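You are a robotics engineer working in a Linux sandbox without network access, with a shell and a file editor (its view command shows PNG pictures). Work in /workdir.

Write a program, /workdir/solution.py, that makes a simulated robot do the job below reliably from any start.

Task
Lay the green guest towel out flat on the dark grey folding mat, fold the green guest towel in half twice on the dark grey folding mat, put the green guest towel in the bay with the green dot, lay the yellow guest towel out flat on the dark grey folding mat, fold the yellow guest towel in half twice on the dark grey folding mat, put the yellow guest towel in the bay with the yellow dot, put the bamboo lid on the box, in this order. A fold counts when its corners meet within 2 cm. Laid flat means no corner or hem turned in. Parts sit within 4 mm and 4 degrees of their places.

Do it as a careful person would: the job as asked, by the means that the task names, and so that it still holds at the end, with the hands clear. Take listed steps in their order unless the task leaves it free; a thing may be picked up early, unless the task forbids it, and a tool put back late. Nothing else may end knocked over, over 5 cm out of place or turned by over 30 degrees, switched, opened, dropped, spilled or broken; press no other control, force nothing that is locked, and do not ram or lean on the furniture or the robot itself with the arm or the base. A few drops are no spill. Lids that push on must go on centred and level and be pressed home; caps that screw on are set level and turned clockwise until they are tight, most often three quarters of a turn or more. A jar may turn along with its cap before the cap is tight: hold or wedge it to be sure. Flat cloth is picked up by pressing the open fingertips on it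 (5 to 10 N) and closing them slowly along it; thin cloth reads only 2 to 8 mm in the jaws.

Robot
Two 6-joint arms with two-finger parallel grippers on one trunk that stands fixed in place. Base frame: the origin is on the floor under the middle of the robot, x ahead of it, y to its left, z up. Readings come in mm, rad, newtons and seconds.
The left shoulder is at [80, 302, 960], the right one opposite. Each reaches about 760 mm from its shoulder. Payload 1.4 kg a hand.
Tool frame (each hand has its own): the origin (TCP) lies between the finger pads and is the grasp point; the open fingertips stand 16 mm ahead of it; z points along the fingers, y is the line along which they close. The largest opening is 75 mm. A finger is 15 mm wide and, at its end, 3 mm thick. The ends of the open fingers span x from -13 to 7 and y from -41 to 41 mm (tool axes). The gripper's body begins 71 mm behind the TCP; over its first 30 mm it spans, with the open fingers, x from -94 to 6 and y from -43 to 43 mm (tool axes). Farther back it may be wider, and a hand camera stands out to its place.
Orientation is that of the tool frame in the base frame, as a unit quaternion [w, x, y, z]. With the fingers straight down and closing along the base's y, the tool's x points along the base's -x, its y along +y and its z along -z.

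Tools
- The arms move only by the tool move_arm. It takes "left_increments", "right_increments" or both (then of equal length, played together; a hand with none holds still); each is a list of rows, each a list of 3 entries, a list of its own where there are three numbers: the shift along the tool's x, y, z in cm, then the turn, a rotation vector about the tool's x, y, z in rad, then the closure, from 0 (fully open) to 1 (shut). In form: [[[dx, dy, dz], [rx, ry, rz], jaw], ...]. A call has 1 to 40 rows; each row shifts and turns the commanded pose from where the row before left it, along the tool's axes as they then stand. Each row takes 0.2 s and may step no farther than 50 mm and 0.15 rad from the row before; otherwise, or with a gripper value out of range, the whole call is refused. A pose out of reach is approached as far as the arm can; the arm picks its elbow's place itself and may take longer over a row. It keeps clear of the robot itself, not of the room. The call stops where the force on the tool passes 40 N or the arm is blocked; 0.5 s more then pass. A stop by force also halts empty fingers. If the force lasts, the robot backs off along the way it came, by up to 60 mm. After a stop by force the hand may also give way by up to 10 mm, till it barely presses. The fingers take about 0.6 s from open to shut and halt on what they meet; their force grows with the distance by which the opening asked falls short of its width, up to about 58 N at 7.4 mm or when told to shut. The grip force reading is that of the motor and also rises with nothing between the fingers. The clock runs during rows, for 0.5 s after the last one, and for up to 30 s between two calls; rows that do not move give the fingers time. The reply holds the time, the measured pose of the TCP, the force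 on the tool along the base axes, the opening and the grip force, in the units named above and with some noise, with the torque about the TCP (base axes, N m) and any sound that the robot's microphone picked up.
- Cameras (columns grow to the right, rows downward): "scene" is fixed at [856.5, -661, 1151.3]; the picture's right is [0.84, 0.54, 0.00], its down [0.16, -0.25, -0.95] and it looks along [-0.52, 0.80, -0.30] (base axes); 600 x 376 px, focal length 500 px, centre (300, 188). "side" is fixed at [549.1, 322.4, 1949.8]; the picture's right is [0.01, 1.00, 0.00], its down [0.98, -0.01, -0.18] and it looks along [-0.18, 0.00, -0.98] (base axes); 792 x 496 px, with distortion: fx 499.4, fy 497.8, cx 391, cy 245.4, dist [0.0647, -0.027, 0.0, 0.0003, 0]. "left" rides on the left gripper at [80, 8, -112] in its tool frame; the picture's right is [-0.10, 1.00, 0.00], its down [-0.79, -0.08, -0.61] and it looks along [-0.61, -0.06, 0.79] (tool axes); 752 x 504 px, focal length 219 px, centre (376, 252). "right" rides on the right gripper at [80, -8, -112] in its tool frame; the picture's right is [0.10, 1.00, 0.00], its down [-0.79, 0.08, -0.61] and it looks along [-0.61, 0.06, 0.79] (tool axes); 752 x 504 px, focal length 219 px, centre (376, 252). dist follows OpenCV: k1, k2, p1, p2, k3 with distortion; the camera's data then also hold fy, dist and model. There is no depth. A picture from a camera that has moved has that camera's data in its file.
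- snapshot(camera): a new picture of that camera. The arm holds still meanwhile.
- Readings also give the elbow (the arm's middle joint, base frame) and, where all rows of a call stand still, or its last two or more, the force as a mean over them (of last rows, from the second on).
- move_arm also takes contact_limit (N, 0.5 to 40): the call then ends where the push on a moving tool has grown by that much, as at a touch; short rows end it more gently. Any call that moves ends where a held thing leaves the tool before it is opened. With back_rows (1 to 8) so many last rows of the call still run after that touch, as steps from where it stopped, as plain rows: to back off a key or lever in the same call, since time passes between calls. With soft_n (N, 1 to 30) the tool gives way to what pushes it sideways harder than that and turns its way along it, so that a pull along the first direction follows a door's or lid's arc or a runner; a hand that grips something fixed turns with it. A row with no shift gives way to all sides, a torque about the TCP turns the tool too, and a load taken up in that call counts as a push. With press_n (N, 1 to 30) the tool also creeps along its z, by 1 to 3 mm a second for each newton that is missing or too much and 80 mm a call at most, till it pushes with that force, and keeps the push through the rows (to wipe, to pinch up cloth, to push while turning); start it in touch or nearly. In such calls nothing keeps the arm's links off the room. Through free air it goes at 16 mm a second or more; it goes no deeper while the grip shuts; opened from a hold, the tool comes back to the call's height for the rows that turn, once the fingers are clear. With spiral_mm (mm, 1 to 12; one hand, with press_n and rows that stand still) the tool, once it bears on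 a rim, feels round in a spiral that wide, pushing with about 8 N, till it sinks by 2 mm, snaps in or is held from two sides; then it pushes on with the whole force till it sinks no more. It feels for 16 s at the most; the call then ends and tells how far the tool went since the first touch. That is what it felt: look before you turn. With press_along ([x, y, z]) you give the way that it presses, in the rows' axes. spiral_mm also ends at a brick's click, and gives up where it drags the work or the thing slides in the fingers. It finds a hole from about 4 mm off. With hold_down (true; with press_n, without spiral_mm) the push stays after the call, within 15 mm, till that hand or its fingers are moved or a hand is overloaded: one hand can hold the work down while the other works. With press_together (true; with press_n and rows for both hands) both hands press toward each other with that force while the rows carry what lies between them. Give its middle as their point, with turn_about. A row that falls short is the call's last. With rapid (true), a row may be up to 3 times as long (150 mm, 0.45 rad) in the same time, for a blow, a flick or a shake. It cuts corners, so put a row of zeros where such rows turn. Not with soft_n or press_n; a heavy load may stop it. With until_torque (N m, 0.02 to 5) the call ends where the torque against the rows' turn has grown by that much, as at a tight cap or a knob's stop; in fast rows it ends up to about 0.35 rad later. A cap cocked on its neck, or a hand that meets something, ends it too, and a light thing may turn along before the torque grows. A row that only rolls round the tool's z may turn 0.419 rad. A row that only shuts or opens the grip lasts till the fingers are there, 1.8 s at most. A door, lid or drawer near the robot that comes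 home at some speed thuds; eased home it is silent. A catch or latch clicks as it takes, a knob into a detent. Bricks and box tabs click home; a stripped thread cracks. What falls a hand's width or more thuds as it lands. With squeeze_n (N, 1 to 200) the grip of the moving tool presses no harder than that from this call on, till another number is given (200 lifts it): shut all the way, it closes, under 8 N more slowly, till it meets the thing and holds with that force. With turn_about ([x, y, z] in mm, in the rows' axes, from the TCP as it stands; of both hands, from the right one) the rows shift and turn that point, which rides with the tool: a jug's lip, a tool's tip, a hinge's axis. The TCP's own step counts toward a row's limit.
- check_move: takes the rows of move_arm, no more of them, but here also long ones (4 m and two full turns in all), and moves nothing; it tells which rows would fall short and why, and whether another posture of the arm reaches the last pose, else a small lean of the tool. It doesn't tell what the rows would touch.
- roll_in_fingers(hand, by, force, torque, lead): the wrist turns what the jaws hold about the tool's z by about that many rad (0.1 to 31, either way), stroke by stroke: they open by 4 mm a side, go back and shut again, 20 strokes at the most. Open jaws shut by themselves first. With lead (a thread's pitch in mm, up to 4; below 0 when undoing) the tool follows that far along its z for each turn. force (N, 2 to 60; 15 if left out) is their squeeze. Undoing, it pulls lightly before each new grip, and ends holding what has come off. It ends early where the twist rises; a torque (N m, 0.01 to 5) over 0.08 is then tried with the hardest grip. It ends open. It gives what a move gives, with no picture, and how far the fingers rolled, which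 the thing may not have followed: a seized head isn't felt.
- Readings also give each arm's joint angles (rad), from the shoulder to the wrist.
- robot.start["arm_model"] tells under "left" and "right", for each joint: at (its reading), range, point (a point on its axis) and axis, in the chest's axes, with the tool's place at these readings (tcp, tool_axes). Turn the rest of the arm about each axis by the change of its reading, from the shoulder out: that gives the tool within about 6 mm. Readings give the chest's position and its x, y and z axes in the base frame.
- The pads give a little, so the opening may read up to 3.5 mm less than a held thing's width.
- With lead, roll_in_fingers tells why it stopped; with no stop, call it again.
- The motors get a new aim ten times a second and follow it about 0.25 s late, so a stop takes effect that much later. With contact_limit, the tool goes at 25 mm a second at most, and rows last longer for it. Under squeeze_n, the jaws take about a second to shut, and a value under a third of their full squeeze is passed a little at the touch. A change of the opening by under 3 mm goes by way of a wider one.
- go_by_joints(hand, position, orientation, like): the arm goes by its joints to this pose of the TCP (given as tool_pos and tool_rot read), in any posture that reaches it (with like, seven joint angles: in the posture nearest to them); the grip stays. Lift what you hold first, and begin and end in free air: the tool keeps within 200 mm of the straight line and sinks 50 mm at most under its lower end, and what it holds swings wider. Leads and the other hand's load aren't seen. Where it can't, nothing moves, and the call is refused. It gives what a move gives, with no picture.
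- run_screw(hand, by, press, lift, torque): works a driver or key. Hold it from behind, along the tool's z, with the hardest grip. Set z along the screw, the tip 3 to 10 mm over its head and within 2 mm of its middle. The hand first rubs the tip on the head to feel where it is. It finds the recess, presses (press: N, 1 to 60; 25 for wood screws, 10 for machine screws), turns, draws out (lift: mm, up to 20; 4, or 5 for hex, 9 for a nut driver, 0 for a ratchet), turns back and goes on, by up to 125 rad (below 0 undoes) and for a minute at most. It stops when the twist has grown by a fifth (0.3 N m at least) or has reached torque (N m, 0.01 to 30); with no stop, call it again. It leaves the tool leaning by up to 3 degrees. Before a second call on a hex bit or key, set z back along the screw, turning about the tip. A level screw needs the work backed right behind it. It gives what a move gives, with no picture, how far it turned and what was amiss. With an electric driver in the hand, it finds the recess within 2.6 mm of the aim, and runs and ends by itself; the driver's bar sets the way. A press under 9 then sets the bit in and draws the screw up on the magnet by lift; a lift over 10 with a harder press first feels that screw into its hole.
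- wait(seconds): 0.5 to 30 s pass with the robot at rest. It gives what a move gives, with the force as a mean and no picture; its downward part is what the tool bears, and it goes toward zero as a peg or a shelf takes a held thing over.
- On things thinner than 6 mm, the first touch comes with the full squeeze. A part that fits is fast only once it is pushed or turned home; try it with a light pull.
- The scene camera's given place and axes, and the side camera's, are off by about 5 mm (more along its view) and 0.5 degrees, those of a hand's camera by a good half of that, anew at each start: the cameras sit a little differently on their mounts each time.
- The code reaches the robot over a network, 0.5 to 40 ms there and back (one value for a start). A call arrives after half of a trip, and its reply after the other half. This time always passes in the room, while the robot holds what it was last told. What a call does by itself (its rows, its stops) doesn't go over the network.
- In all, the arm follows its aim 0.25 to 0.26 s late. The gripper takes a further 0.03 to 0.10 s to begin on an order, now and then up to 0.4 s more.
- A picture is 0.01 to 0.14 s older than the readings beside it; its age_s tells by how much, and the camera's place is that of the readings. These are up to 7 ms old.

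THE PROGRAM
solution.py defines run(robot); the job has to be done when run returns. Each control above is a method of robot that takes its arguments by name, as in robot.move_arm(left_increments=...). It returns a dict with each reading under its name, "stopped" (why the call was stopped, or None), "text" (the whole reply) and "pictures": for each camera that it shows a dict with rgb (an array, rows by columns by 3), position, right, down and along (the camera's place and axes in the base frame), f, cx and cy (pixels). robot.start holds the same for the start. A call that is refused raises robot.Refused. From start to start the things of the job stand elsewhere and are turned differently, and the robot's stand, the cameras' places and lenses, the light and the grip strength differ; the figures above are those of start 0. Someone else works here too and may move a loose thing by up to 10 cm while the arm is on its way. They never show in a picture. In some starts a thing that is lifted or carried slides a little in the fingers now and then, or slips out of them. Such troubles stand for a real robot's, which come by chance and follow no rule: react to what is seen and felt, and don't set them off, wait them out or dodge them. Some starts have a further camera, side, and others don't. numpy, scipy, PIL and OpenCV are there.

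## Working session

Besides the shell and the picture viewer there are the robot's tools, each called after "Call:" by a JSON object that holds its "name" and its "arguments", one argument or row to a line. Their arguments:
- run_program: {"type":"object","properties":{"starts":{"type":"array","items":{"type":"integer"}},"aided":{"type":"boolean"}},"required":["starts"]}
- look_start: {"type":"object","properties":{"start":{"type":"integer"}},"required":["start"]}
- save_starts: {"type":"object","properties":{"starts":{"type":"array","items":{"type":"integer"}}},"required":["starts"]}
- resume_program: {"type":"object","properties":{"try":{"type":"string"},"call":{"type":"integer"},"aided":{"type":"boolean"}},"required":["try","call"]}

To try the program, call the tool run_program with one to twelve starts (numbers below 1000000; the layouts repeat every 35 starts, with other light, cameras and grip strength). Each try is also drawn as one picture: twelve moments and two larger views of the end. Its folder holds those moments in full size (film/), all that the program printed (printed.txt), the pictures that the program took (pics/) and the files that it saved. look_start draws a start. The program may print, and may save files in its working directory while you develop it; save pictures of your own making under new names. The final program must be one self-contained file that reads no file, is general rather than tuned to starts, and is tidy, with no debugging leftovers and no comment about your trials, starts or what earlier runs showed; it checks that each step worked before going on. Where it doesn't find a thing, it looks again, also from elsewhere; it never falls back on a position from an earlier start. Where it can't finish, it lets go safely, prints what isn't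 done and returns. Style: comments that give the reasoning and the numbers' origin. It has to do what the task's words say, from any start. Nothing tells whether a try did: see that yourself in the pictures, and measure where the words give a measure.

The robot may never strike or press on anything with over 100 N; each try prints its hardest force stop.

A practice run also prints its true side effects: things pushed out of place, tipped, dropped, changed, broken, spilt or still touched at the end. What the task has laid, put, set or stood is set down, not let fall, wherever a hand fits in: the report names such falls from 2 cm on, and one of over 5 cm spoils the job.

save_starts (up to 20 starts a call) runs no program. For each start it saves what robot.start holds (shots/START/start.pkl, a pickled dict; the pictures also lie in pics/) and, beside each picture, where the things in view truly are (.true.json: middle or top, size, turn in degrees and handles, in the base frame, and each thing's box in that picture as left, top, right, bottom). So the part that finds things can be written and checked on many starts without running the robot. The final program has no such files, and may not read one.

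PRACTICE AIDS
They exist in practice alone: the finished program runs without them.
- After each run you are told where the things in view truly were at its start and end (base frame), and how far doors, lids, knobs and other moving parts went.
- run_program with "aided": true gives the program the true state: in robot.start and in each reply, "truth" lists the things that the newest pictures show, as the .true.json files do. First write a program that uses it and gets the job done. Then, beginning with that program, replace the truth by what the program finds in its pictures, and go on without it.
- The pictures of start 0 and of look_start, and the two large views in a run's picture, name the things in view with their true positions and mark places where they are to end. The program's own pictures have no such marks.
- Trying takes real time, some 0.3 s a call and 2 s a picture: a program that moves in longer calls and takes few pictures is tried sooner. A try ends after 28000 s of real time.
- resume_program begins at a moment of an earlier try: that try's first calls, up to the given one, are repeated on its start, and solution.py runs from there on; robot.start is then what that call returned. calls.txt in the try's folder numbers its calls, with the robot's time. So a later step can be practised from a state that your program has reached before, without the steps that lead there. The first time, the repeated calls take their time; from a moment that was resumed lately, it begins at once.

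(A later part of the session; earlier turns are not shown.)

View /workdir/view/a.png

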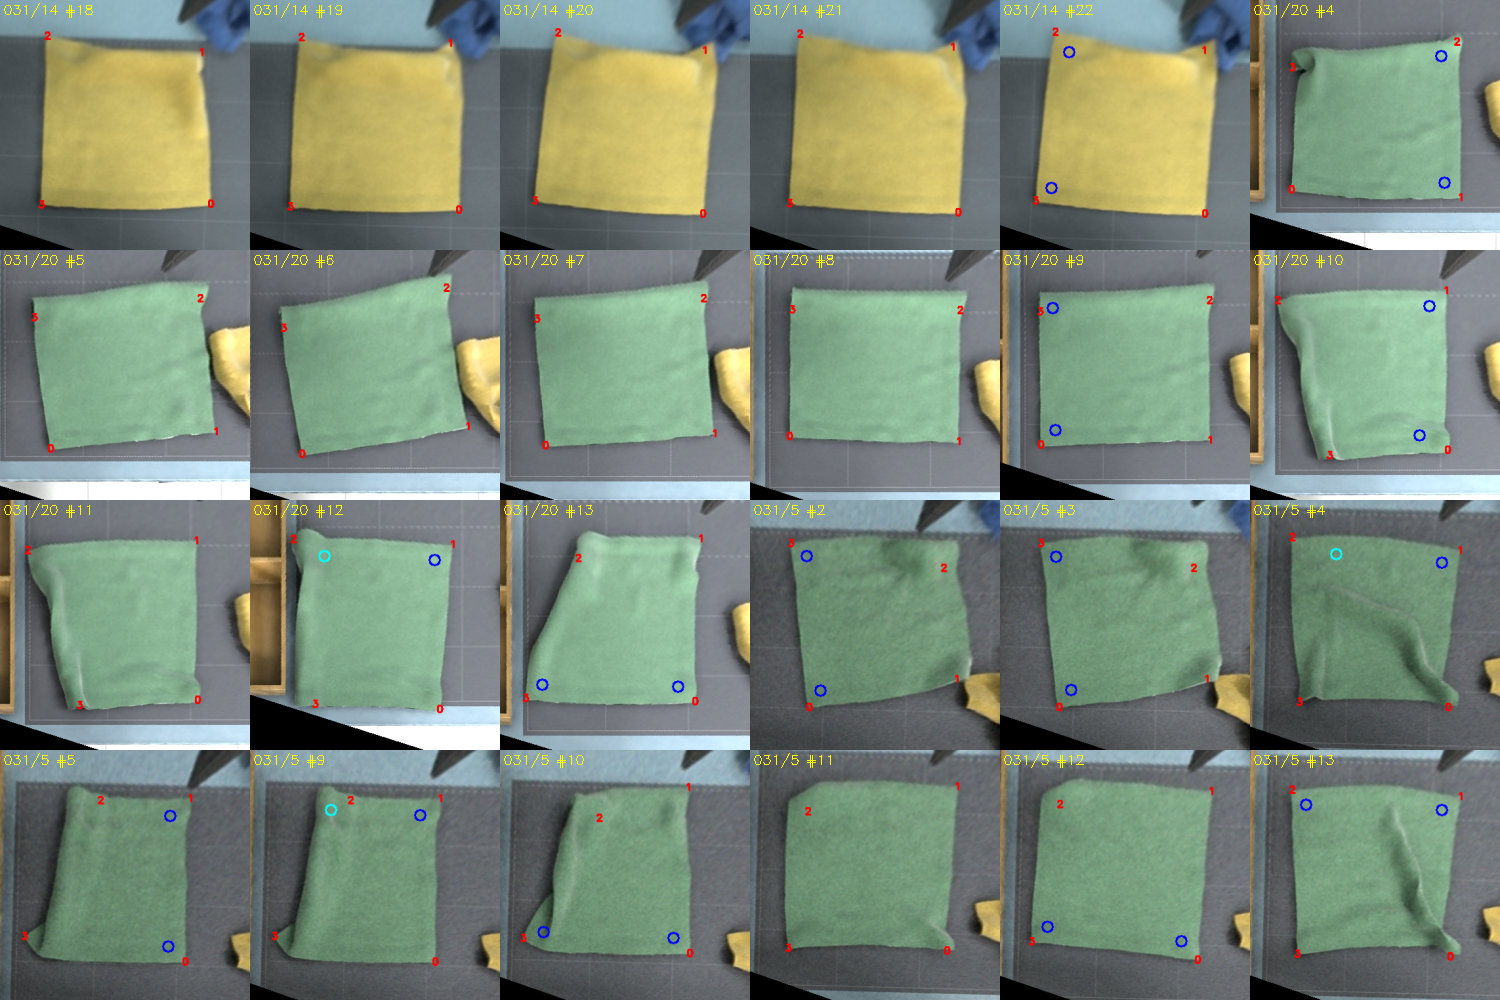

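```bash
cd /workdir; wc -l src/*.py dev.py ex2.py; cat src/a_base.py src/b_cam.py
```

```text
  226 src/a_base.py
  205 src/b_cam.py
  216 src/c_clear.py
  122 src/d_find.py
  151 src/e_cloth.py
  134 src/f_look.py
  311 src/g_flat.py
   93 src/h_fold.py
  160 src/i_pack.py
   23 src/j_job.py
   99 dev.py
   39 ex2.py
 1779 total
import contextlib
import copy

import cv2
import numpy as np
from scipy import ndimage
from scipy.spatial.transform import Rotation

UP = np.array([0.0, 0.0, 1.0])
FINGERS_DOWN = np.diag([-1.0, 1.0, -1.0])
HANDS = ("left", "right")
COLOURS = ("green", "yellow")

TABLE = 740.0                   # height of the work top; the calibration absorbs what it is off by
MAT = (185.0, 255.0)            # half depth and half width of the folding mat
TOWEL = 250.0                   # side of a guest towel
TIP = 18.0                      # the TCP stands this far over a surface that the fingertips touch
OPEN = 75.0                     # largest opening of the jaws
PINCH_PUSH = 7.5                # N, the middle of the 5 to 10 N that picks up cloth
CASE = (173.0, 88.0)            # half length and half width of the box and of its lid
BAY = 85.0                      # from the middle of the box to that of a bay
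BOX_FLOOR, BOX_TOP = TABLE + 6, TABLE + 55
WALL = 8.0                      # thickness of the box's walls
PLUG, PLATE, KNOB = 8.0, 5.0, 22.0      # heights of the lid's parts, from below


class Trouble(Exception):
    """A step could not be done; the text says which."""


class Snag(Trouble):
    """A towel clings to a finger of this arm."""

    def __init__(self, arm):
        super().__init__(f"the towel clings to the {arm.name} hand")
        self.arm = arm


def vec(*values):
    return np.array(values, float)


def at(point, z):
    """The point over (or under) this one at height z."""
    return vec(point[0], point[1], z)


def unit(v):
    return v / max(np.linalg.norm(v), 1e-9)


def dist(a, b):
    """Distance in the plane of the table."""
    return float(np.hypot(a[0] - b[0], a[1] - b[1]))


def bearing(v):
    return float(np.arctan2(v[1], v[0]))


def heading(angle):
    return vec(np.cos(angle), np.sin(angle), 0)


def wrap(angle, period=2 * np.pi):
    return (angle + period / 2) % period - period / 2


def rot(rotvec):
    return cv2.Rodrigues(np.asarray(rotvec, float))[0]


def rotvec(matrix):
    return Rotation.from_matrix(matrix).as_rotvec()


def facing(yaw, lean=0.0):
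    """Fingers down and the camera looking along yaw; with lean the fingers point that way as well."""
    return rot(UP * yaw) @ rot([0, -lean, 0]) @ FINGERS_DOWN


def tipped(R, toward, angle):
    """R with the fingers swung from straight down toward a level direction."""
    return rot(np.cross(toward, UP) * angle) @ R


def nudged(p, R, change):
    """The pose after a small shift (change[:3]) and turn (change[3:]), both in base axes."""
    return p + change[:3], rot(change[3:]) @ R


# ---------------------------------------------------------------------------------------------
# Arms
# ---------------------------------------------------------------------------------------------

class Arm:
    """One arm: its reach, what it was last told, and how far its readings are from the truth.

    Link lengths and joint ranges are those of robot.start["arm_model"].
    """

    UPPER, FORE, FORE_RISE, WRIST = 264.0, 252.2, 0.240, 74.0
    WRIST_TO_TCP = vec(44.0, 0, 166.3)
    CAMERA = vec(80.0, 0, -112.0)
    STIFFNESS = vec(80, 80, 80, 10, 10, 10) * 1000.0      # N mm per rad, from pressing on the table
    # Spread of the unknown errors: joint zeros, sag under the arm's weight, the arm's foot (which also
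    # takes up the error of the first estimate of the mat), and the camera's mount.
    SPREAD = np.r_[[0.02, 0.03, 0.03, 0.04, 0.04, 0.04], [0.002, 0.002, 0.01, 0.01],
                   [12, 12, 4, 0.008, 0.008, 0.025], [2.5, 2.5, 2.5, 0.004, 0.004, 0.004]]

    def __init__(self, name, reply):
        self.name = name
        self.side = 1 if name == "left" else -1
        self.foot = vec(60, 300 * self.side, 919)
        self.information = np.diag(self.SPREAD ** -2)
        self.errors = np.zeros(len(self.SPREAD))
        self.read(reply)
        self.jaw = 1 - self.width / OPEN
        self.resync()

    def read(self, reply):
        w, x, y, z = reply[self.name + "_tool_rot"]
        self.reading = vec(*reply[self.name + "_tool_pos"]), Rotation.from_quat([x, y, z, w]).as_matrix()
        self.width = reply[self.name + "_grip_width"]
        self.force = vec(*reply.get(self.name + "_mean force", reply[self.name + "_wrist_force"]))

    def resync(self):
        """Take the measured pose as the commanded one, as the robot does after a stop."""
        self.command = self.reading
        self.goal = self.pose
        self.push = 0.0
        self.trim = np.zeros(6)         # added to the commands to make up for the joints' friction

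    def chain(self, p, R):
        """Joint points, joint axes, and the room (rad) left to the nearest joint limit; negative if out of reach."""
        wrist = p - R @ self.WRIST_TO_TCP
        out = unit(at(wrist - self.foot, 0))
        across = vec(-out[1], out[0], 0)
        z = R[:, 2]
        pitch = np.arctan2(-z[2], z @ out)
        ahead = out * np.cos(pitch) - UP * np.sin(pitch)
        over = out * np.sin(pitch) + UP * np.cos(pitch)
        shoulder = at(self.foot, 960) + 20 * out
        hinge = wrist - self.WRIST * ahead
        span = hinge - shoulder
        length = np.linalg.norm(span)
        cos_bend = (length ** 2 - self.UPPER ** 2 - self.FORE ** 2) / (2 * self.UPPER * self.FORE)
        bend = np.arccos(np.clip(cos_bend, -1, 1))
        lean = np.arctan2(span @ out, span[2]) - np.arctan2(self.FORE * np.sin(bend),
                                                            self.UPPER + self.FORE * np.cos(bend))
        elbow = shoulder + self.UPPER * (out * np.sin(lean) + UP * np.cos(lean))
        flex = pitch - (lean + bend + self.FORE_RISE - np.pi / 2)
        roll = np.arctan2(R[:, 1] @ over, -R[:, 0] @ over)
        # The elbow is kept 0.3 rad short of straight, where the arm could no longer follow.
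        room = min(bend - 0.3 - 4 * max(cos_bend - 1, 0), 2.8 - bend, 1.536 - abs(flex), 2.059 - abs(roll),
                   2.059 - lean, 1.536 - abs(np.arcsin(np.clip(z @ across, -1, 1))))
        points = np.array([self.foot, shoulder, elbow, hinge, wrist, wrist])
        return points, np.array([UP, across, across, across, over, z]), room

    def jacobian(self, p, R):
        points, axes, _ = self.chain(p, R)
        return np.vstack([np.cross(axes, p - points).T, axes.T]), points, axes

    def error_terms(self, p, R):
        """How each unknown error moves the tool (all but the last six) and its camera (all of them)."""
        J, points, axes = self.jacobian(p, R)
        # Rough link masses (kg): they only give the sag its shape, its size is fitted.
        centres = np.array([points[1:3].mean(0), points[2:4].mean(0), points[3], (points[5] + p) / 2])
        weights = -9.81e-3 * np.outer([1.3, 1.0, 0.85, 0.7], UP)
        load = [np.cross(centres[j - 1:] - points[j], weights[j - 1:]).sum(0) @ axes[j] for j in range(1, 5)]
        foot = np.eye(6)
        foot[:3, 3:] = np.cross(np.eye(3), p - self.foot).T
        mount = np.kron(np.eye(2), R)
        mount[:3, 3:] = np.cross(R @ self.CAMERA, R.T).T
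        return np.hstack([J, J[:, 1:5] * load, foot, mount])

    def tool_error(self, p, R):
        return self.error_terms(p, R)[:, :-6] @ self.errors[:-6]

    @property
    def pose(self):
        """Where the tool truly is."""
        return nudged(*self.reading, self.tool_error(*self.reading))

    def as_read(self, p, R):
        """What the readings say when the tool truly is at this pose."""
        rough = nudged(p, R, -self.tool_error(p, R))
        return nudged(p, R, -self.tool_error(*rough))

    def learn(self, terms, change, information):
        """Kalman update with one measured error of the camera's pose."""
        weight = np.linalg.inv(np.linalg.inv(information) + np.diag(vec(0.6, 0.6, 0.6, 0.002, 0.002, 0.002) ** 2))
        self.information = self.information + terms.T @ weight @ terms
        self.errors = self.errors + np.linalg.solve(self.information,
                                                    terms.T @ weight @ (change - terms @ self.errors))

    def outward(self, p):
        return bearing(p[:2] - self.foot[:2])

    def leaned(self, p, R, room=0.1):
        """R, leaned outward (or a little inward) no more than it takes to reach p."""
        error = self.tool_error(p, R)
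        for angle in sorted(np.arange(-16, 57) * 0.025, key=abs):
            leaning = tipped(R, heading(self.outward(p)), angle)
            if self.chain(*nudged(p, leaning, -error))[2] >= room:
                return leaning
        raise Trouble(f"the {self.name} hand cannot reach {np.round(p)}")

    def nearer(self, p, lean):
        """p, drawn toward the shoulder until the hand reaches it with no more than this lean."""
        R = facing(self.outward(p), lean)
        while self.chain(p, R)[2] < 0.15 and dist(p, self.foot) > 300:
            p = p - 10 * heading(self.outward(p))
        return p

    def downward(self, p, yaw=None, lean=0.0):
        """facing(yaw, lean), by default away from the shoulder, and leaned further if p is out of reach."""
        return self.leaned(p, facing(self.outward(p) if yaw is None else yaw, lean))

    def command_for(self, p, R, push):
        """The command that brings the tool to this pose and has it bear down there with push (N)."""
        p, R = nudged(*self.as_read(p, R), self.trim)
        if push:
            J = self.jacobian(p, R)[0]
            p, R = nudged(p, R, J @ (-push * J[2] / self.STIFFNESS))
        return p, R


# ---------------------------------------------------------------------------------------------
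# Pictures
# ---------------------------------------------------------------------------------------------

class View:
    """A picture and the camera that took it. log holds the logarithm of the colours: ratios of
    colours, which shading leaves alone, are differences there. Pixels hidden by the hand are NaN."""

    def __init__(self, picture):
        self.p = vec(*picture["position"])
        self.R = Rotation.from_matrix(np.array([picture["right"], picture["down"], picture["along"]]).T).as_matrix()
        self.focal = vec(picture["f"], picture.get("fy", picture["f"]))
        self.centre = vec(picture["cx"], picture["cy"]) - 0.5
        self.distortion = picture.get("dist")
        self.log = np.log(np.asarray(picture["rgb"], np.float32)[..., :3] + 4)

    def pixels(self, points):
        c = (points - self.p) @ self.R
        u = c[..., :2] / np.maximum(c[..., 2:], 1e-3)
        if self.distortion is not None:
            k1, k2, _, _, k3 = self.distortion        # the tangential terms stay below a tenth of a pixel
            r = np.minimum((u * u).sum(-1, keepdims=True), 1.5)
            u = u * (1 + r * (k1 + r * (k2 + r * k3)))
        return np.clip(u * self.focal + self.centre, -9000, 9000)

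    def sample(self, pixels):
        """Log colours at an (n, m, 2) array of pixels."""
        pixels = pixels.astype(np.float32)
        return cv2.remap(self.log, pixels[..., 0], pixels[..., 1], cv2.INTER_LINEAR, borderValue=(np.nan,) * 3)

    def moved(self, change, pivot):
        """The same picture with the camera shifted, and turned about pivot."""
        other = copy.copy(self)
        turn = rot(change[3:])
        other.p, other.R = pivot + turn @ (self.p - pivot) + change[:3], turn @ self.R
        return other

    def hide(self, hulls):
        """Blank the convex bodies with these corner points."""
        mask = np.zeros(self.log.shape[:2], np.uint8)
        for points in hulls:
            points = points[(points - self.p) @ self.R[:, 2] > 5]
            if len(points) > 2:
                cv2.fillConvexPoly(mask, cv2.convexHull(self.pixels(points).astype(np.int32)), 1)
        self.log[cv2.dilate(mask, np.ones((9, 9), np.uint8)) > 0] = np.nan

    def without(self, blocks):
        other = copy.copy(self)
        other.log = self.log.copy()
        other.hide([block.corners() for block in blocks])
        return other


def hand_hulls(p, R, width):
    """Corner points of the two wedge-shaped fingers and of the gripper's body."""
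    wedge = vec((7, -1, 18), (-13, -1, 18), (7, 5, 18), (-13, 5, 18), (8, -1, -71), (8, 26, -60),
                (8, 26, -75), (-94, 26, -60), (-94, -1, -60)) + (0, width / 2, 0)
    body = vec(*[(x, y, z) for x in (8, -94) for y in (-46, 46) for z in (-62, -135)])
    return [points @ R.T + p for points in (wedge, wedge * (1, -1, 1), body)]


def ramp(values, low, high):
    """0 up to low, 1 from high on; low may be the greater."""
    return np.clip((values - low) / (high - low), 0, 1)


def tints(colours):
    """Lightness, and how much greener and bluer than red. Against the mat, the table is (0.5, 0.13, 0.16),
    the green towel (0, 0.22, 0), the yellow one (0.25, -0.17, -0.77) and bamboo (0.4, -0.23, -0.7)."""
    return colours.mean(-1), colours[..., 1] - colours[..., 0], colours[..., 2] - colours[..., 0]


def bamboo(colours):
    """1 for bamboo (and the yellow towel), 0 for grey, blue, green and red."""
    return ramp(colours[..., 1] - colours[..., 2], 0.03, 0.45) * ramp(tints(colours)[1], 0.2, 0.05)


def green(colours):
    _, greener, bluer = tints(colours)
    return ramp(np.minimum(greener, greener - bluer), 0.02, 0.21)


class Outline:
    """Straight edges of a known thing, sampled every 10 mm, each with the kind of edge it is."""

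    def __init__(self, lines):
        samples = []
        for a, b, kind in lines:
            a, b = vec(*a), vec(*b)
            count = max(1, int(np.linalg.norm(b - a) / 10))
            samples += [(a + (b - a) * (k + 0.5) / count, unit(b - a), kind) for k in range(count)]
        self.points, self.along, self.kinds = (np.array(column) for column in zip(*samples))

    def placed(self, p, R):
        other = copy.copy(self)
        other.points, other.along = self.points @ R.T + p, self.along @ R.T
        return other


def rectangle(half_x, half_y, z, kind):
    """Anticlockwise, so that the outside lies to the right of each edge."""
    corners = [(-half_x, -half_y, z), (half_x, -half_y, z), (half_x, half_y, z), (-half_x, half_y, z)]
    return [(corners[k - 1], corners[k], kind) for k in range(4)]


MAT_EDGE, MAT_LINE, BAMBOO_EDGE = range(3)
MAT_OUTLINE = Outline(rectangle(*MAT, 0, MAT_EDGE)
                      + [((t * MAT[0], 15 - MAT[1], 0), (t * MAT[0], MAT[1] - 15, 0), MAT_LINE) for t in (-.5, 0, .5)]
                      + [((15 - MAT[0], t * MAT[1], 0), (MAT[0] - 15, t * MAT[1], 0), MAT_LINE) for t in (-.5, 0, .5)])


def edge_strength(profiles, kinds):
    """How much each place along each profile (inside to outside) looks like its kind of edge; 1 is a clear one."""
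    def shifted(k):
        return profiles[:, 4 + k:profiles.shape[1] - 4 + k]

    def light(k):
        return shifted(k).mean(2)

    inside, outside = (shifted(-2) + shifted(-3)) / 2, (shifted(2) + shifted(3)) / 2
    change = outside - inside
    bluer, greener = change[..., 2] - change[..., 0], change[..., 1] - change[..., 0]
    grey = (np.abs(inside[..., 2] - inside[..., 0] - 0.05) < 0.25) & \
           (np.abs(inside[..., 1] - (inside[..., 0] + inside[..., 2]) / 2) < 0.12)
    # The table is lighter than the mat and some 0.15 bluer; the printed lines are a tenth lighter.
    border = (light(1) - light(-1)) / 0.2 * grey * np.clip((bluer - 0.02) / 0.06, 0, 1) * \
             (bluer < 0.45) * (greener > 0.02) * (greener < 0.35)
    line = (light(0) - np.maximum(inside.mean(2), outside.mean(2))) / 0.06 * grey * (np.abs(change).max(2) < 0.1)
    rim = (bamboo(shifted(-1)) - bamboo(shifted(1))) * 1.5 * (bamboo(inside) > 0.6) * (bamboo(outside) < 0.4)
    return np.maximum(np.nan_to_num(np.choose(kinds[:, None], [border, line, rim])), 0)


def edge_search(view, outline, pivot, reach):
    """Edge strengths up to reach pixels to either side of each sample, and how a change of the camera moves it."""
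    u = view.pixels(outline.points)
    rows, columns = view.log.shape[:2]
    seen = ((outline.points - view.p) @ view.R[:, 2] > 40) & (u > -reach).all(1) & (u < (columns + reach, rows + reach)).all(1)
    if seen.sum() < 5:
        return None
    points, along, u = outline.points[seen], outline.along[seen], u[seen]
    tangent = view.pixels(points + 5 * along) - view.pixels(points - 5 * along)
    normal = tangent[:, ::-1] * (-1, 1) / np.maximum(np.linalg.norm(tangent, axis=1), 1e-6)[:, None]
    normal[((view.pixels(points + np.cross(along, UP)) - u) * normal).sum(1) < 0] *= -1
    across = np.arange(-reach - 4, reach + 5)
    grid = (u[:, None, None] + normal[:, None, None] * across[:, None, None]
            + tangent[:, None, None] * np.linspace(-0.5, 0.5, 7)[:, None])
    profiles = view.sample(grid.reshape(len(u), -1, 2)).reshape(len(u), len(across), 7, 3).mean(2)
    slopes = np.stack([((view.moved(d, pivot).pixels(points) - u) * normal).sum(1) / d.sum()
                       for d in np.diag([0.1] * 3 + [1e-3] * 3)], 1)
    return edge_strength(profiles, outline.kinds[seen]), slopes, outline.kinds[seen]


def align(view, outline, pivot, expected, covariance):
    """The change of the camera's pose that lays the outline onto its edges in the picture.

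    Random changes drawn from the prior are scored first, in ever narrower windows, then a robust least
    squares fit finishes. Returns the change, its information matrix and the number of samples that fit.
    """
    prior, root = np.linalg.inv(covariance), np.linalg.cholesky(covariance)
    draws = np.random.default_rng(0).normal(size=(3000, 6)) @ root.T
    draws[0] = 0
    change = expected.copy()
    for reach, share, blur in ((60, 1.0, 4), (30, 0.45, 2), (14, 0.2, 1)):
        found = edge_search(view.moved(change, pivot), outline, pivot + change[:3], reach)
        if found is None:
            return expected, prior, 0
        strength, slopes, kinds = found
        strength = np.minimum(strength, 1) * np.where(kinds == MAT_LINE, 0.4, 1)[:, None]
        strength = ndimage.gaussian_filter1d(ndimage.maximum_filter1d(strength, 2 * blur + 1, axis=1), blur / 1.5, axis=1)
        places = np.clip(np.rint(share * draws @ slopes.T + reach).astype(int), 0, 2 * reach)
        off = change + share * draws - expected
        scores = strength[np.arange(len(strength)), places].sum(1) - 0.5 * ((off @ prior) * off).sum(1)
        change = change + share * draws[scores.argmax()]
    for reach in (7, 4, 3, 3):
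        found = edge_search(view.moved(change, pivot), outline, pivot + change[:3], reach)
        if found is None:
            return expected, prior, 0
        strength, slopes, _ = found
        k = strength[:, 1:-1].argmax(1) + 1
        before, peak, after = (strength[np.arange(len(k)), k + j] for j in (-1, 0, 1))
        offsets = k - reach + np.clip((before - after) / np.minimum(2 * (before + after - 2 * peak), -1e-6), -0.5, 0.5)
        trust = np.minimum(peak, 1) * (peak > 0.35) * (peak >= np.maximum(before, after))
        step = np.zeros(6)
        for _ in range(8):
            misses = offsets - slopes @ step
            weights = trust / (1 + (5 * misses / reach) ** 2) / 0.7 ** 2        # an edge is good to 0.7 px
            information = slopes.T @ (slopes * weights[:, None])
            step = np.linalg.solve(information + prior, slopes.T @ (weights * offsets) - prior @ (change - expected))
        change = np.r_[change[:3] + step[:3], rotvec(rot(step[3:]) @ rot(change[3:]))]
    return change, information + 1e-3 * prior, int(((trust > 0) & (np.abs(misses) < 1)).sum())


def placed_view(arm, view, mat):
    """The arm's view with its camera placed truly; what it shows of the mat also refines the arm's errors."""
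    pivot = arm.reading[0]
    terms = arm.error_terms(*arm.reading)
    change = terms @ arm.errors
    covariance = terms @ np.linalg.inv(arm.information) @ terms.T + np.diag(vec(1.5, 1.5, 1.5, .005, .005, .005) ** 2)
    fitted, information, view.fits = align(view, MAT_OUTLINE.placed(mat.p, mat.R), pivot, change, covariance)
    if view.fits >= 40:
        change = fitted
        arm.learn(terms, fitted, information)
    return view.moved(change, pivot)
```

```bash
cd /workdir; cat src/c_clear.py
```

```text
# ---------------------------------------------------------------------------------------------
# Clearance
# ---------------------------------------------------------------------------------------------

BEAM_FRONT, BEAM_TOP = 170.0, 866.0       # the robot's own beam with its margin, as check_move reports it


class Block:
    """An upright block on the table: middle, turn, half sizes, and the height of its top."""

    def __init__(self, middle, yaw, half, top):
        self.p, self.yaw, self.R, self.half, self.top = at(middle, TABLE), yaw, rot(UP * yaw), vec(*half), top

    def local(self, points):
        return (points - self.p) @ self.R

    def point(self, x, y, z=0.0):
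        return self.p + self.R @ vec(x, y, z)

    def covers(self, points, margin=0.0):
        return (np.abs(self.local(points)[..., :2]) <= self.half + margin).all(-1)

    def corners(self):
        return np.array([self.point(*(self.half * (x, y)), z) for x in (-1, 1) for y in (-1, 1) for z in (0, self.top - TABLE)])

    def gap(self, points):
        """Distance from the nearest of the points; negative inside."""
        over = np.c_[np.abs(self.local(points)[:, :2]) - self.half, points[:, 2] - self.top]
        return float((np.linalg.norm(np.maximum(over, 0), axis=1) + np.minimum(over.max(1), 0)).min())


def hand_points(p, R, width):
    """Points on the outside of the fingers, the gripper's body and the camera."""
    t = np.linspace(0, 1, 7)[:, None]
    wedge = np.vstack([(1 - t) * (x0, 3, 16) + t * (x1, 24, -60) for x0, x1 in ((7, 7), (-3, -44), (-13, -94))])
    wedge[:, 1] += width / 2
    camera = Arm.CAMERA + vec((20, 0, 0), (0, 25, 0), (0, -25, 0), (-35, 0, 0))
    return np.vstack([wedge, wedge * (1, -1, 1), camera]) @ R.T + p


def camera_height(p, R):
    """Over the table; the camera's housing reaches some 20 mm round its middle."""
    return (p + R @ Arm.CAMERA)[2] - 20 - TABLE


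def arm_balls(arm, p, R):
    """The hand, wrist and forearm as a row of balls: their middles and radii."""
    elbow, hinge, wrist = arm.chain(p, R)[0][2:5]
    hand = vec((-3, 0, 0), (-20, 0, -35), (-15, 20, -75), (-15, -20, -75), (-68, 20, -75), (-68, -20, -75),
               (-44, 0, -125), (30, 0, -112), Arm.CAMERA) @ R.T + p
    forearm = [hinge + (elbow - hinge) * t for t in (0, 0.3, 0.6)]
    return np.vstack([hand, wrist, forearm]), vec(25, 38, 44, 44, 44, 44, 38, 15, 29, 48, 50, 42, 42)


def arms_gap(first, second):
    """Free distance between two sets of balls."""
    return float((np.linalg.norm(first[0][:, None] - second[0], axis=2) - first[1][:, None] - second[1]).min())


def clears_beam(p, R, width):
    points = hand_points(p, R, width)
    return not ((points[:, 0] < BEAM_FRONT) & (points[:, 2] < BEAM_TOP)).any()


def touching(spot, R, height=0.0):
    """The TCP's place when the fingertips are this high over a spot of the table."""
    return at(spot, TABLE + height) - R[:, 2] * TIP


def can_stand(arm, p, R, blocks, width, push=0.0):
    """Whether the hand reaches this pose and the one 25 mm over it, clear of the beam and the blocks."""
    error = arm.tool_error(p, R)
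    return (all(arm.chain(*nudged(p + UP * rise, R, -error))[2] > 0.1 for rise in (0, 25))
            and all(block.gap(hand_points(p, R, width)) > 4 for block in blocks)
            and clears_beam(*arm.command_for(p, R, push), width))


def level_lean(arm, spot, yaw, blocks, width, lean=0.0, height=0.0):
    """The lean, as near to the given one as can be, with which both fingertips stand on a spot; else None.

    The hand leans about its closing line only, which keeps the tips level. Past 0.75 rad the camera would
    come down on the table.
    """
    leans = sorted(np.arange(-0.45, 0.76, 0.075), key=lambda angle: abs(angle - lean))
    for angle in leans:
        R = facing(yaw, angle)
        p = touching(spot, R, height)
        if arm.chain(p, R)[2] > 0 and can_stand(arm, p, R, blocks, width, PINCH_PUSH):
            return angle
    return None


# ---------------------------------------------------------------------------------------------
# Moving
# ---------------------------------------------------------------------------------------------

class Way:
    """A waypoint. What is left out stays as it was; width is the opening in mm, push in N."""

    def __init__(self, p=None, R=None, width=None, push=None):
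        self.p, self.R, self.width, self.push = p, R, width, push

    def after(self, last):
        return Way(*(old if new is None else new for new, old in zip(vars(self).values(), vars(last).values())))

    def toward(self, end, t):
        return Way(self.p + (end.p - self.p) * t, self.R @ rot(rotvec(self.R.T @ end.R) * t),
                   self.width + (end.width - self.width) * t, self.push + (end.push - self.push) * t)


class Body:
    """Moves both arms along waypoints given as true poses, and takes their pictures."""

    def __init__(self, robot):
        self.robot = robot
        self.reply = robot.start
        self.left, self.right = self.arms = [Arm(name, robot.start) for name in HANDS]
        self.blocks = []

    def other(self, arm):
        return self.right if arm is self.left else self.left

    def plan(self, ways, step=45.0, rows=1):
        """One pose per row for each arm; each leg takes at least so many rows (0.2 s each) of at most step mm."""
        ways = {arm: way if isinstance(way, list) else [way] for arm, way in ways.items()}
        paths = {arm: [Way(*arm.goal, OPEN * (1 - arm.jaw), arm.push)] for arm in ways}
        for leg in range(max(map(len, ways.values()))):
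            ends = {arm: (way[leg] if leg < len(way) else Way()).after(paths[arm][-1]) for arm, way in ways.items()}
            count = int(np.ceil(max(max(rows, np.linalg.norm(end.p - paths[arm][-1].p) / step,
                                        np.linalg.norm(rotvec(paths[arm][-1].R.T @ end.R)) / 0.135)
                                    for arm, end in ends.items())))
            for arm, end in ends.items():
                paths[arm] += [paths[arm][-1].toward(end, (k + 1) / count) for k in range(count)]
        for arm, path in paths.items():
            for way in path[1:]:
                way.R = arm.leaned(way.p, way.R, room=0.05)
            gaps = [min([camera_height(way.p, way.R)] + [block.gap(hand_points(way.p, way.R, way.width))
                                                         for block in self.blocks]) for way in path]
            if min(gaps[1:]) < min(0, gaps[0] - 1):
                raise Trouble(f"the {arm.name} hand would hit something")
        gaps = [arms_gap(*(arm_balls(arm, paths[arm][k].p, paths[arm][k].R) if arm in paths else arm_balls(arm, *arm.goal)
                           for arm in self.arms)) for k in range(len(next(iter(paths.values()))))]
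        if min(gaps[1:]) < min(-4, gaps[0] - 3):
            raise Trouble("the arms would meet")
        return paths

    def move(self, ways, step=45.0, rows=1, rest=0, **options):
        """ways: {arm: Way or list of Ways}, played together; rest rows follow for the arms to come to a stand."""
        paths = self.plan(ways, step, rows)
        commands = {}
        for arm, path in paths.items():
            if np.linalg.norm(path[-1].p - path[0].p) > 100:
                arm.trim = np.zeros(6)
            commands[arm] = [Way(*arm.command, path[0].width, 0)]
            commands[arm] += [Way(*arm.command_for(way.p, way.R, way.push), way.width, 0) for way in path[1:]]
        self.play(commands, rest, options)
        for arm, path in paths.items():
            arm.goal, arm.push = (path[-1].p, path[-1].R), path[-1].push

    def settle(self, arms, tolerance=1.5):
        """Friction leaves a hand up to a centimetre off its goal: add what is missing to the command."""
        for _ in range(5):
            misses = {arm: np.r_[arm.goal[0] - arm.pose[0], rotvec(arm.goal[1] @ arm.pose[1].T)] for arm in arms}
            misses = {arm: miss for arm, miss in misses.items()
                      if np.linalg.norm(miss[:3]) > tolerance or np.linalg.norm(miss[3:]) > 0.015 * tolerance}
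            if not misses:
                return
            for arm, miss in misses.items():
                arm.trim = np.clip(arm.trim + miss, *np.outer((-1, 1), (30, 30, 30, 0.1, 0.1, 0.1)))
            self.move({arm: Way() for arm in misses})

    def play(self, commands, rest, options):
        """Send commanded poses as rows, split where they exceed a row's 50 mm or 0.15 rad."""
        rows = {arm: [] for arm in commands}
        for k in range(1, len(next(iter(commands.values())))):
            legs = {arm: path[k - 1:k + 1] for arm, path in commands.items()}
            parts = int(np.ceil(max(max(np.linalg.norm(b.p - a.p) / 49.5, np.linalg.norm(rotvec(a.R.T @ b.R)) / 0.148, 1)
                                    for a, b in legs.values())))
            for arm, (a, b) in legs.items():
                for part in range(parts):
                    here, there = a.toward(b, part / parts), a.toward(b, (part + 1) / parts)
                    rows[arm].append([(here.R.T @ (there.p - here.p) / 10).tolist(), rotvec(here.R.T @ there.R).tolist(),
                                      float(np.clip(1 - there.width / OPEN, 0, 1))])
        for arm in rows:
            rows[arm] += [[[0, 0, 0], [0, 0, 0], rows[arm][-1][2]]] * rest
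        for first in range(0, len(next(iter(rows.values()))), 40):
            self.call("move_arm", **{arm.name + "_increments": r[first:first + 40] for arm, r in rows.items()}, **options)
            for arm in rows:
                arm.jaw = rows[arm][first:first + 40][-1][2]
            why = self.reply["stopped"] or ("as far as the arm can" in self.reply["text"] and "out of reach")
            if why:
                self.call("move_arm", **{arm.name + "_increments": [[[0, 0, 0], [0, 0, 0], arm.jaw]] * 2 for arm in rows})
                for arm in rows:
                    arm.resync()
                raise Trouble(f"a move ended early: {why}")
        for arm, path in commands.items():
            arm.command = path[-1].p, path[-1].R

    def call(self, control, **arguments):
        try:
            self.reply = getattr(self.robot, control)(**arguments)
        except self.robot.Refused as refusal:
            raise Trouble(f"refused: {refusal}") from None
        for arm in self.arms:
            arm.read(self.reply)

    def hand_view(self, arm, picture=None):
        """A picture of the arm's camera, with its own hand and the other arm blanked."""
        view = View(picture or self.robot.snapshot(camera=arm.name)["pictures"][arm.name])
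        other = self.other(arm)
        corners = np.vstack([np.eye(3), -np.eye(3)]) * 1.4
        view.hide(hand_hulls(*arm.reading, arm.width) + hand_hulls(*other.reading, other.width)
                  + [middle + radius * corners for middle, radius in zip(*arm_balls(other, *other.reading))])
        return view
```

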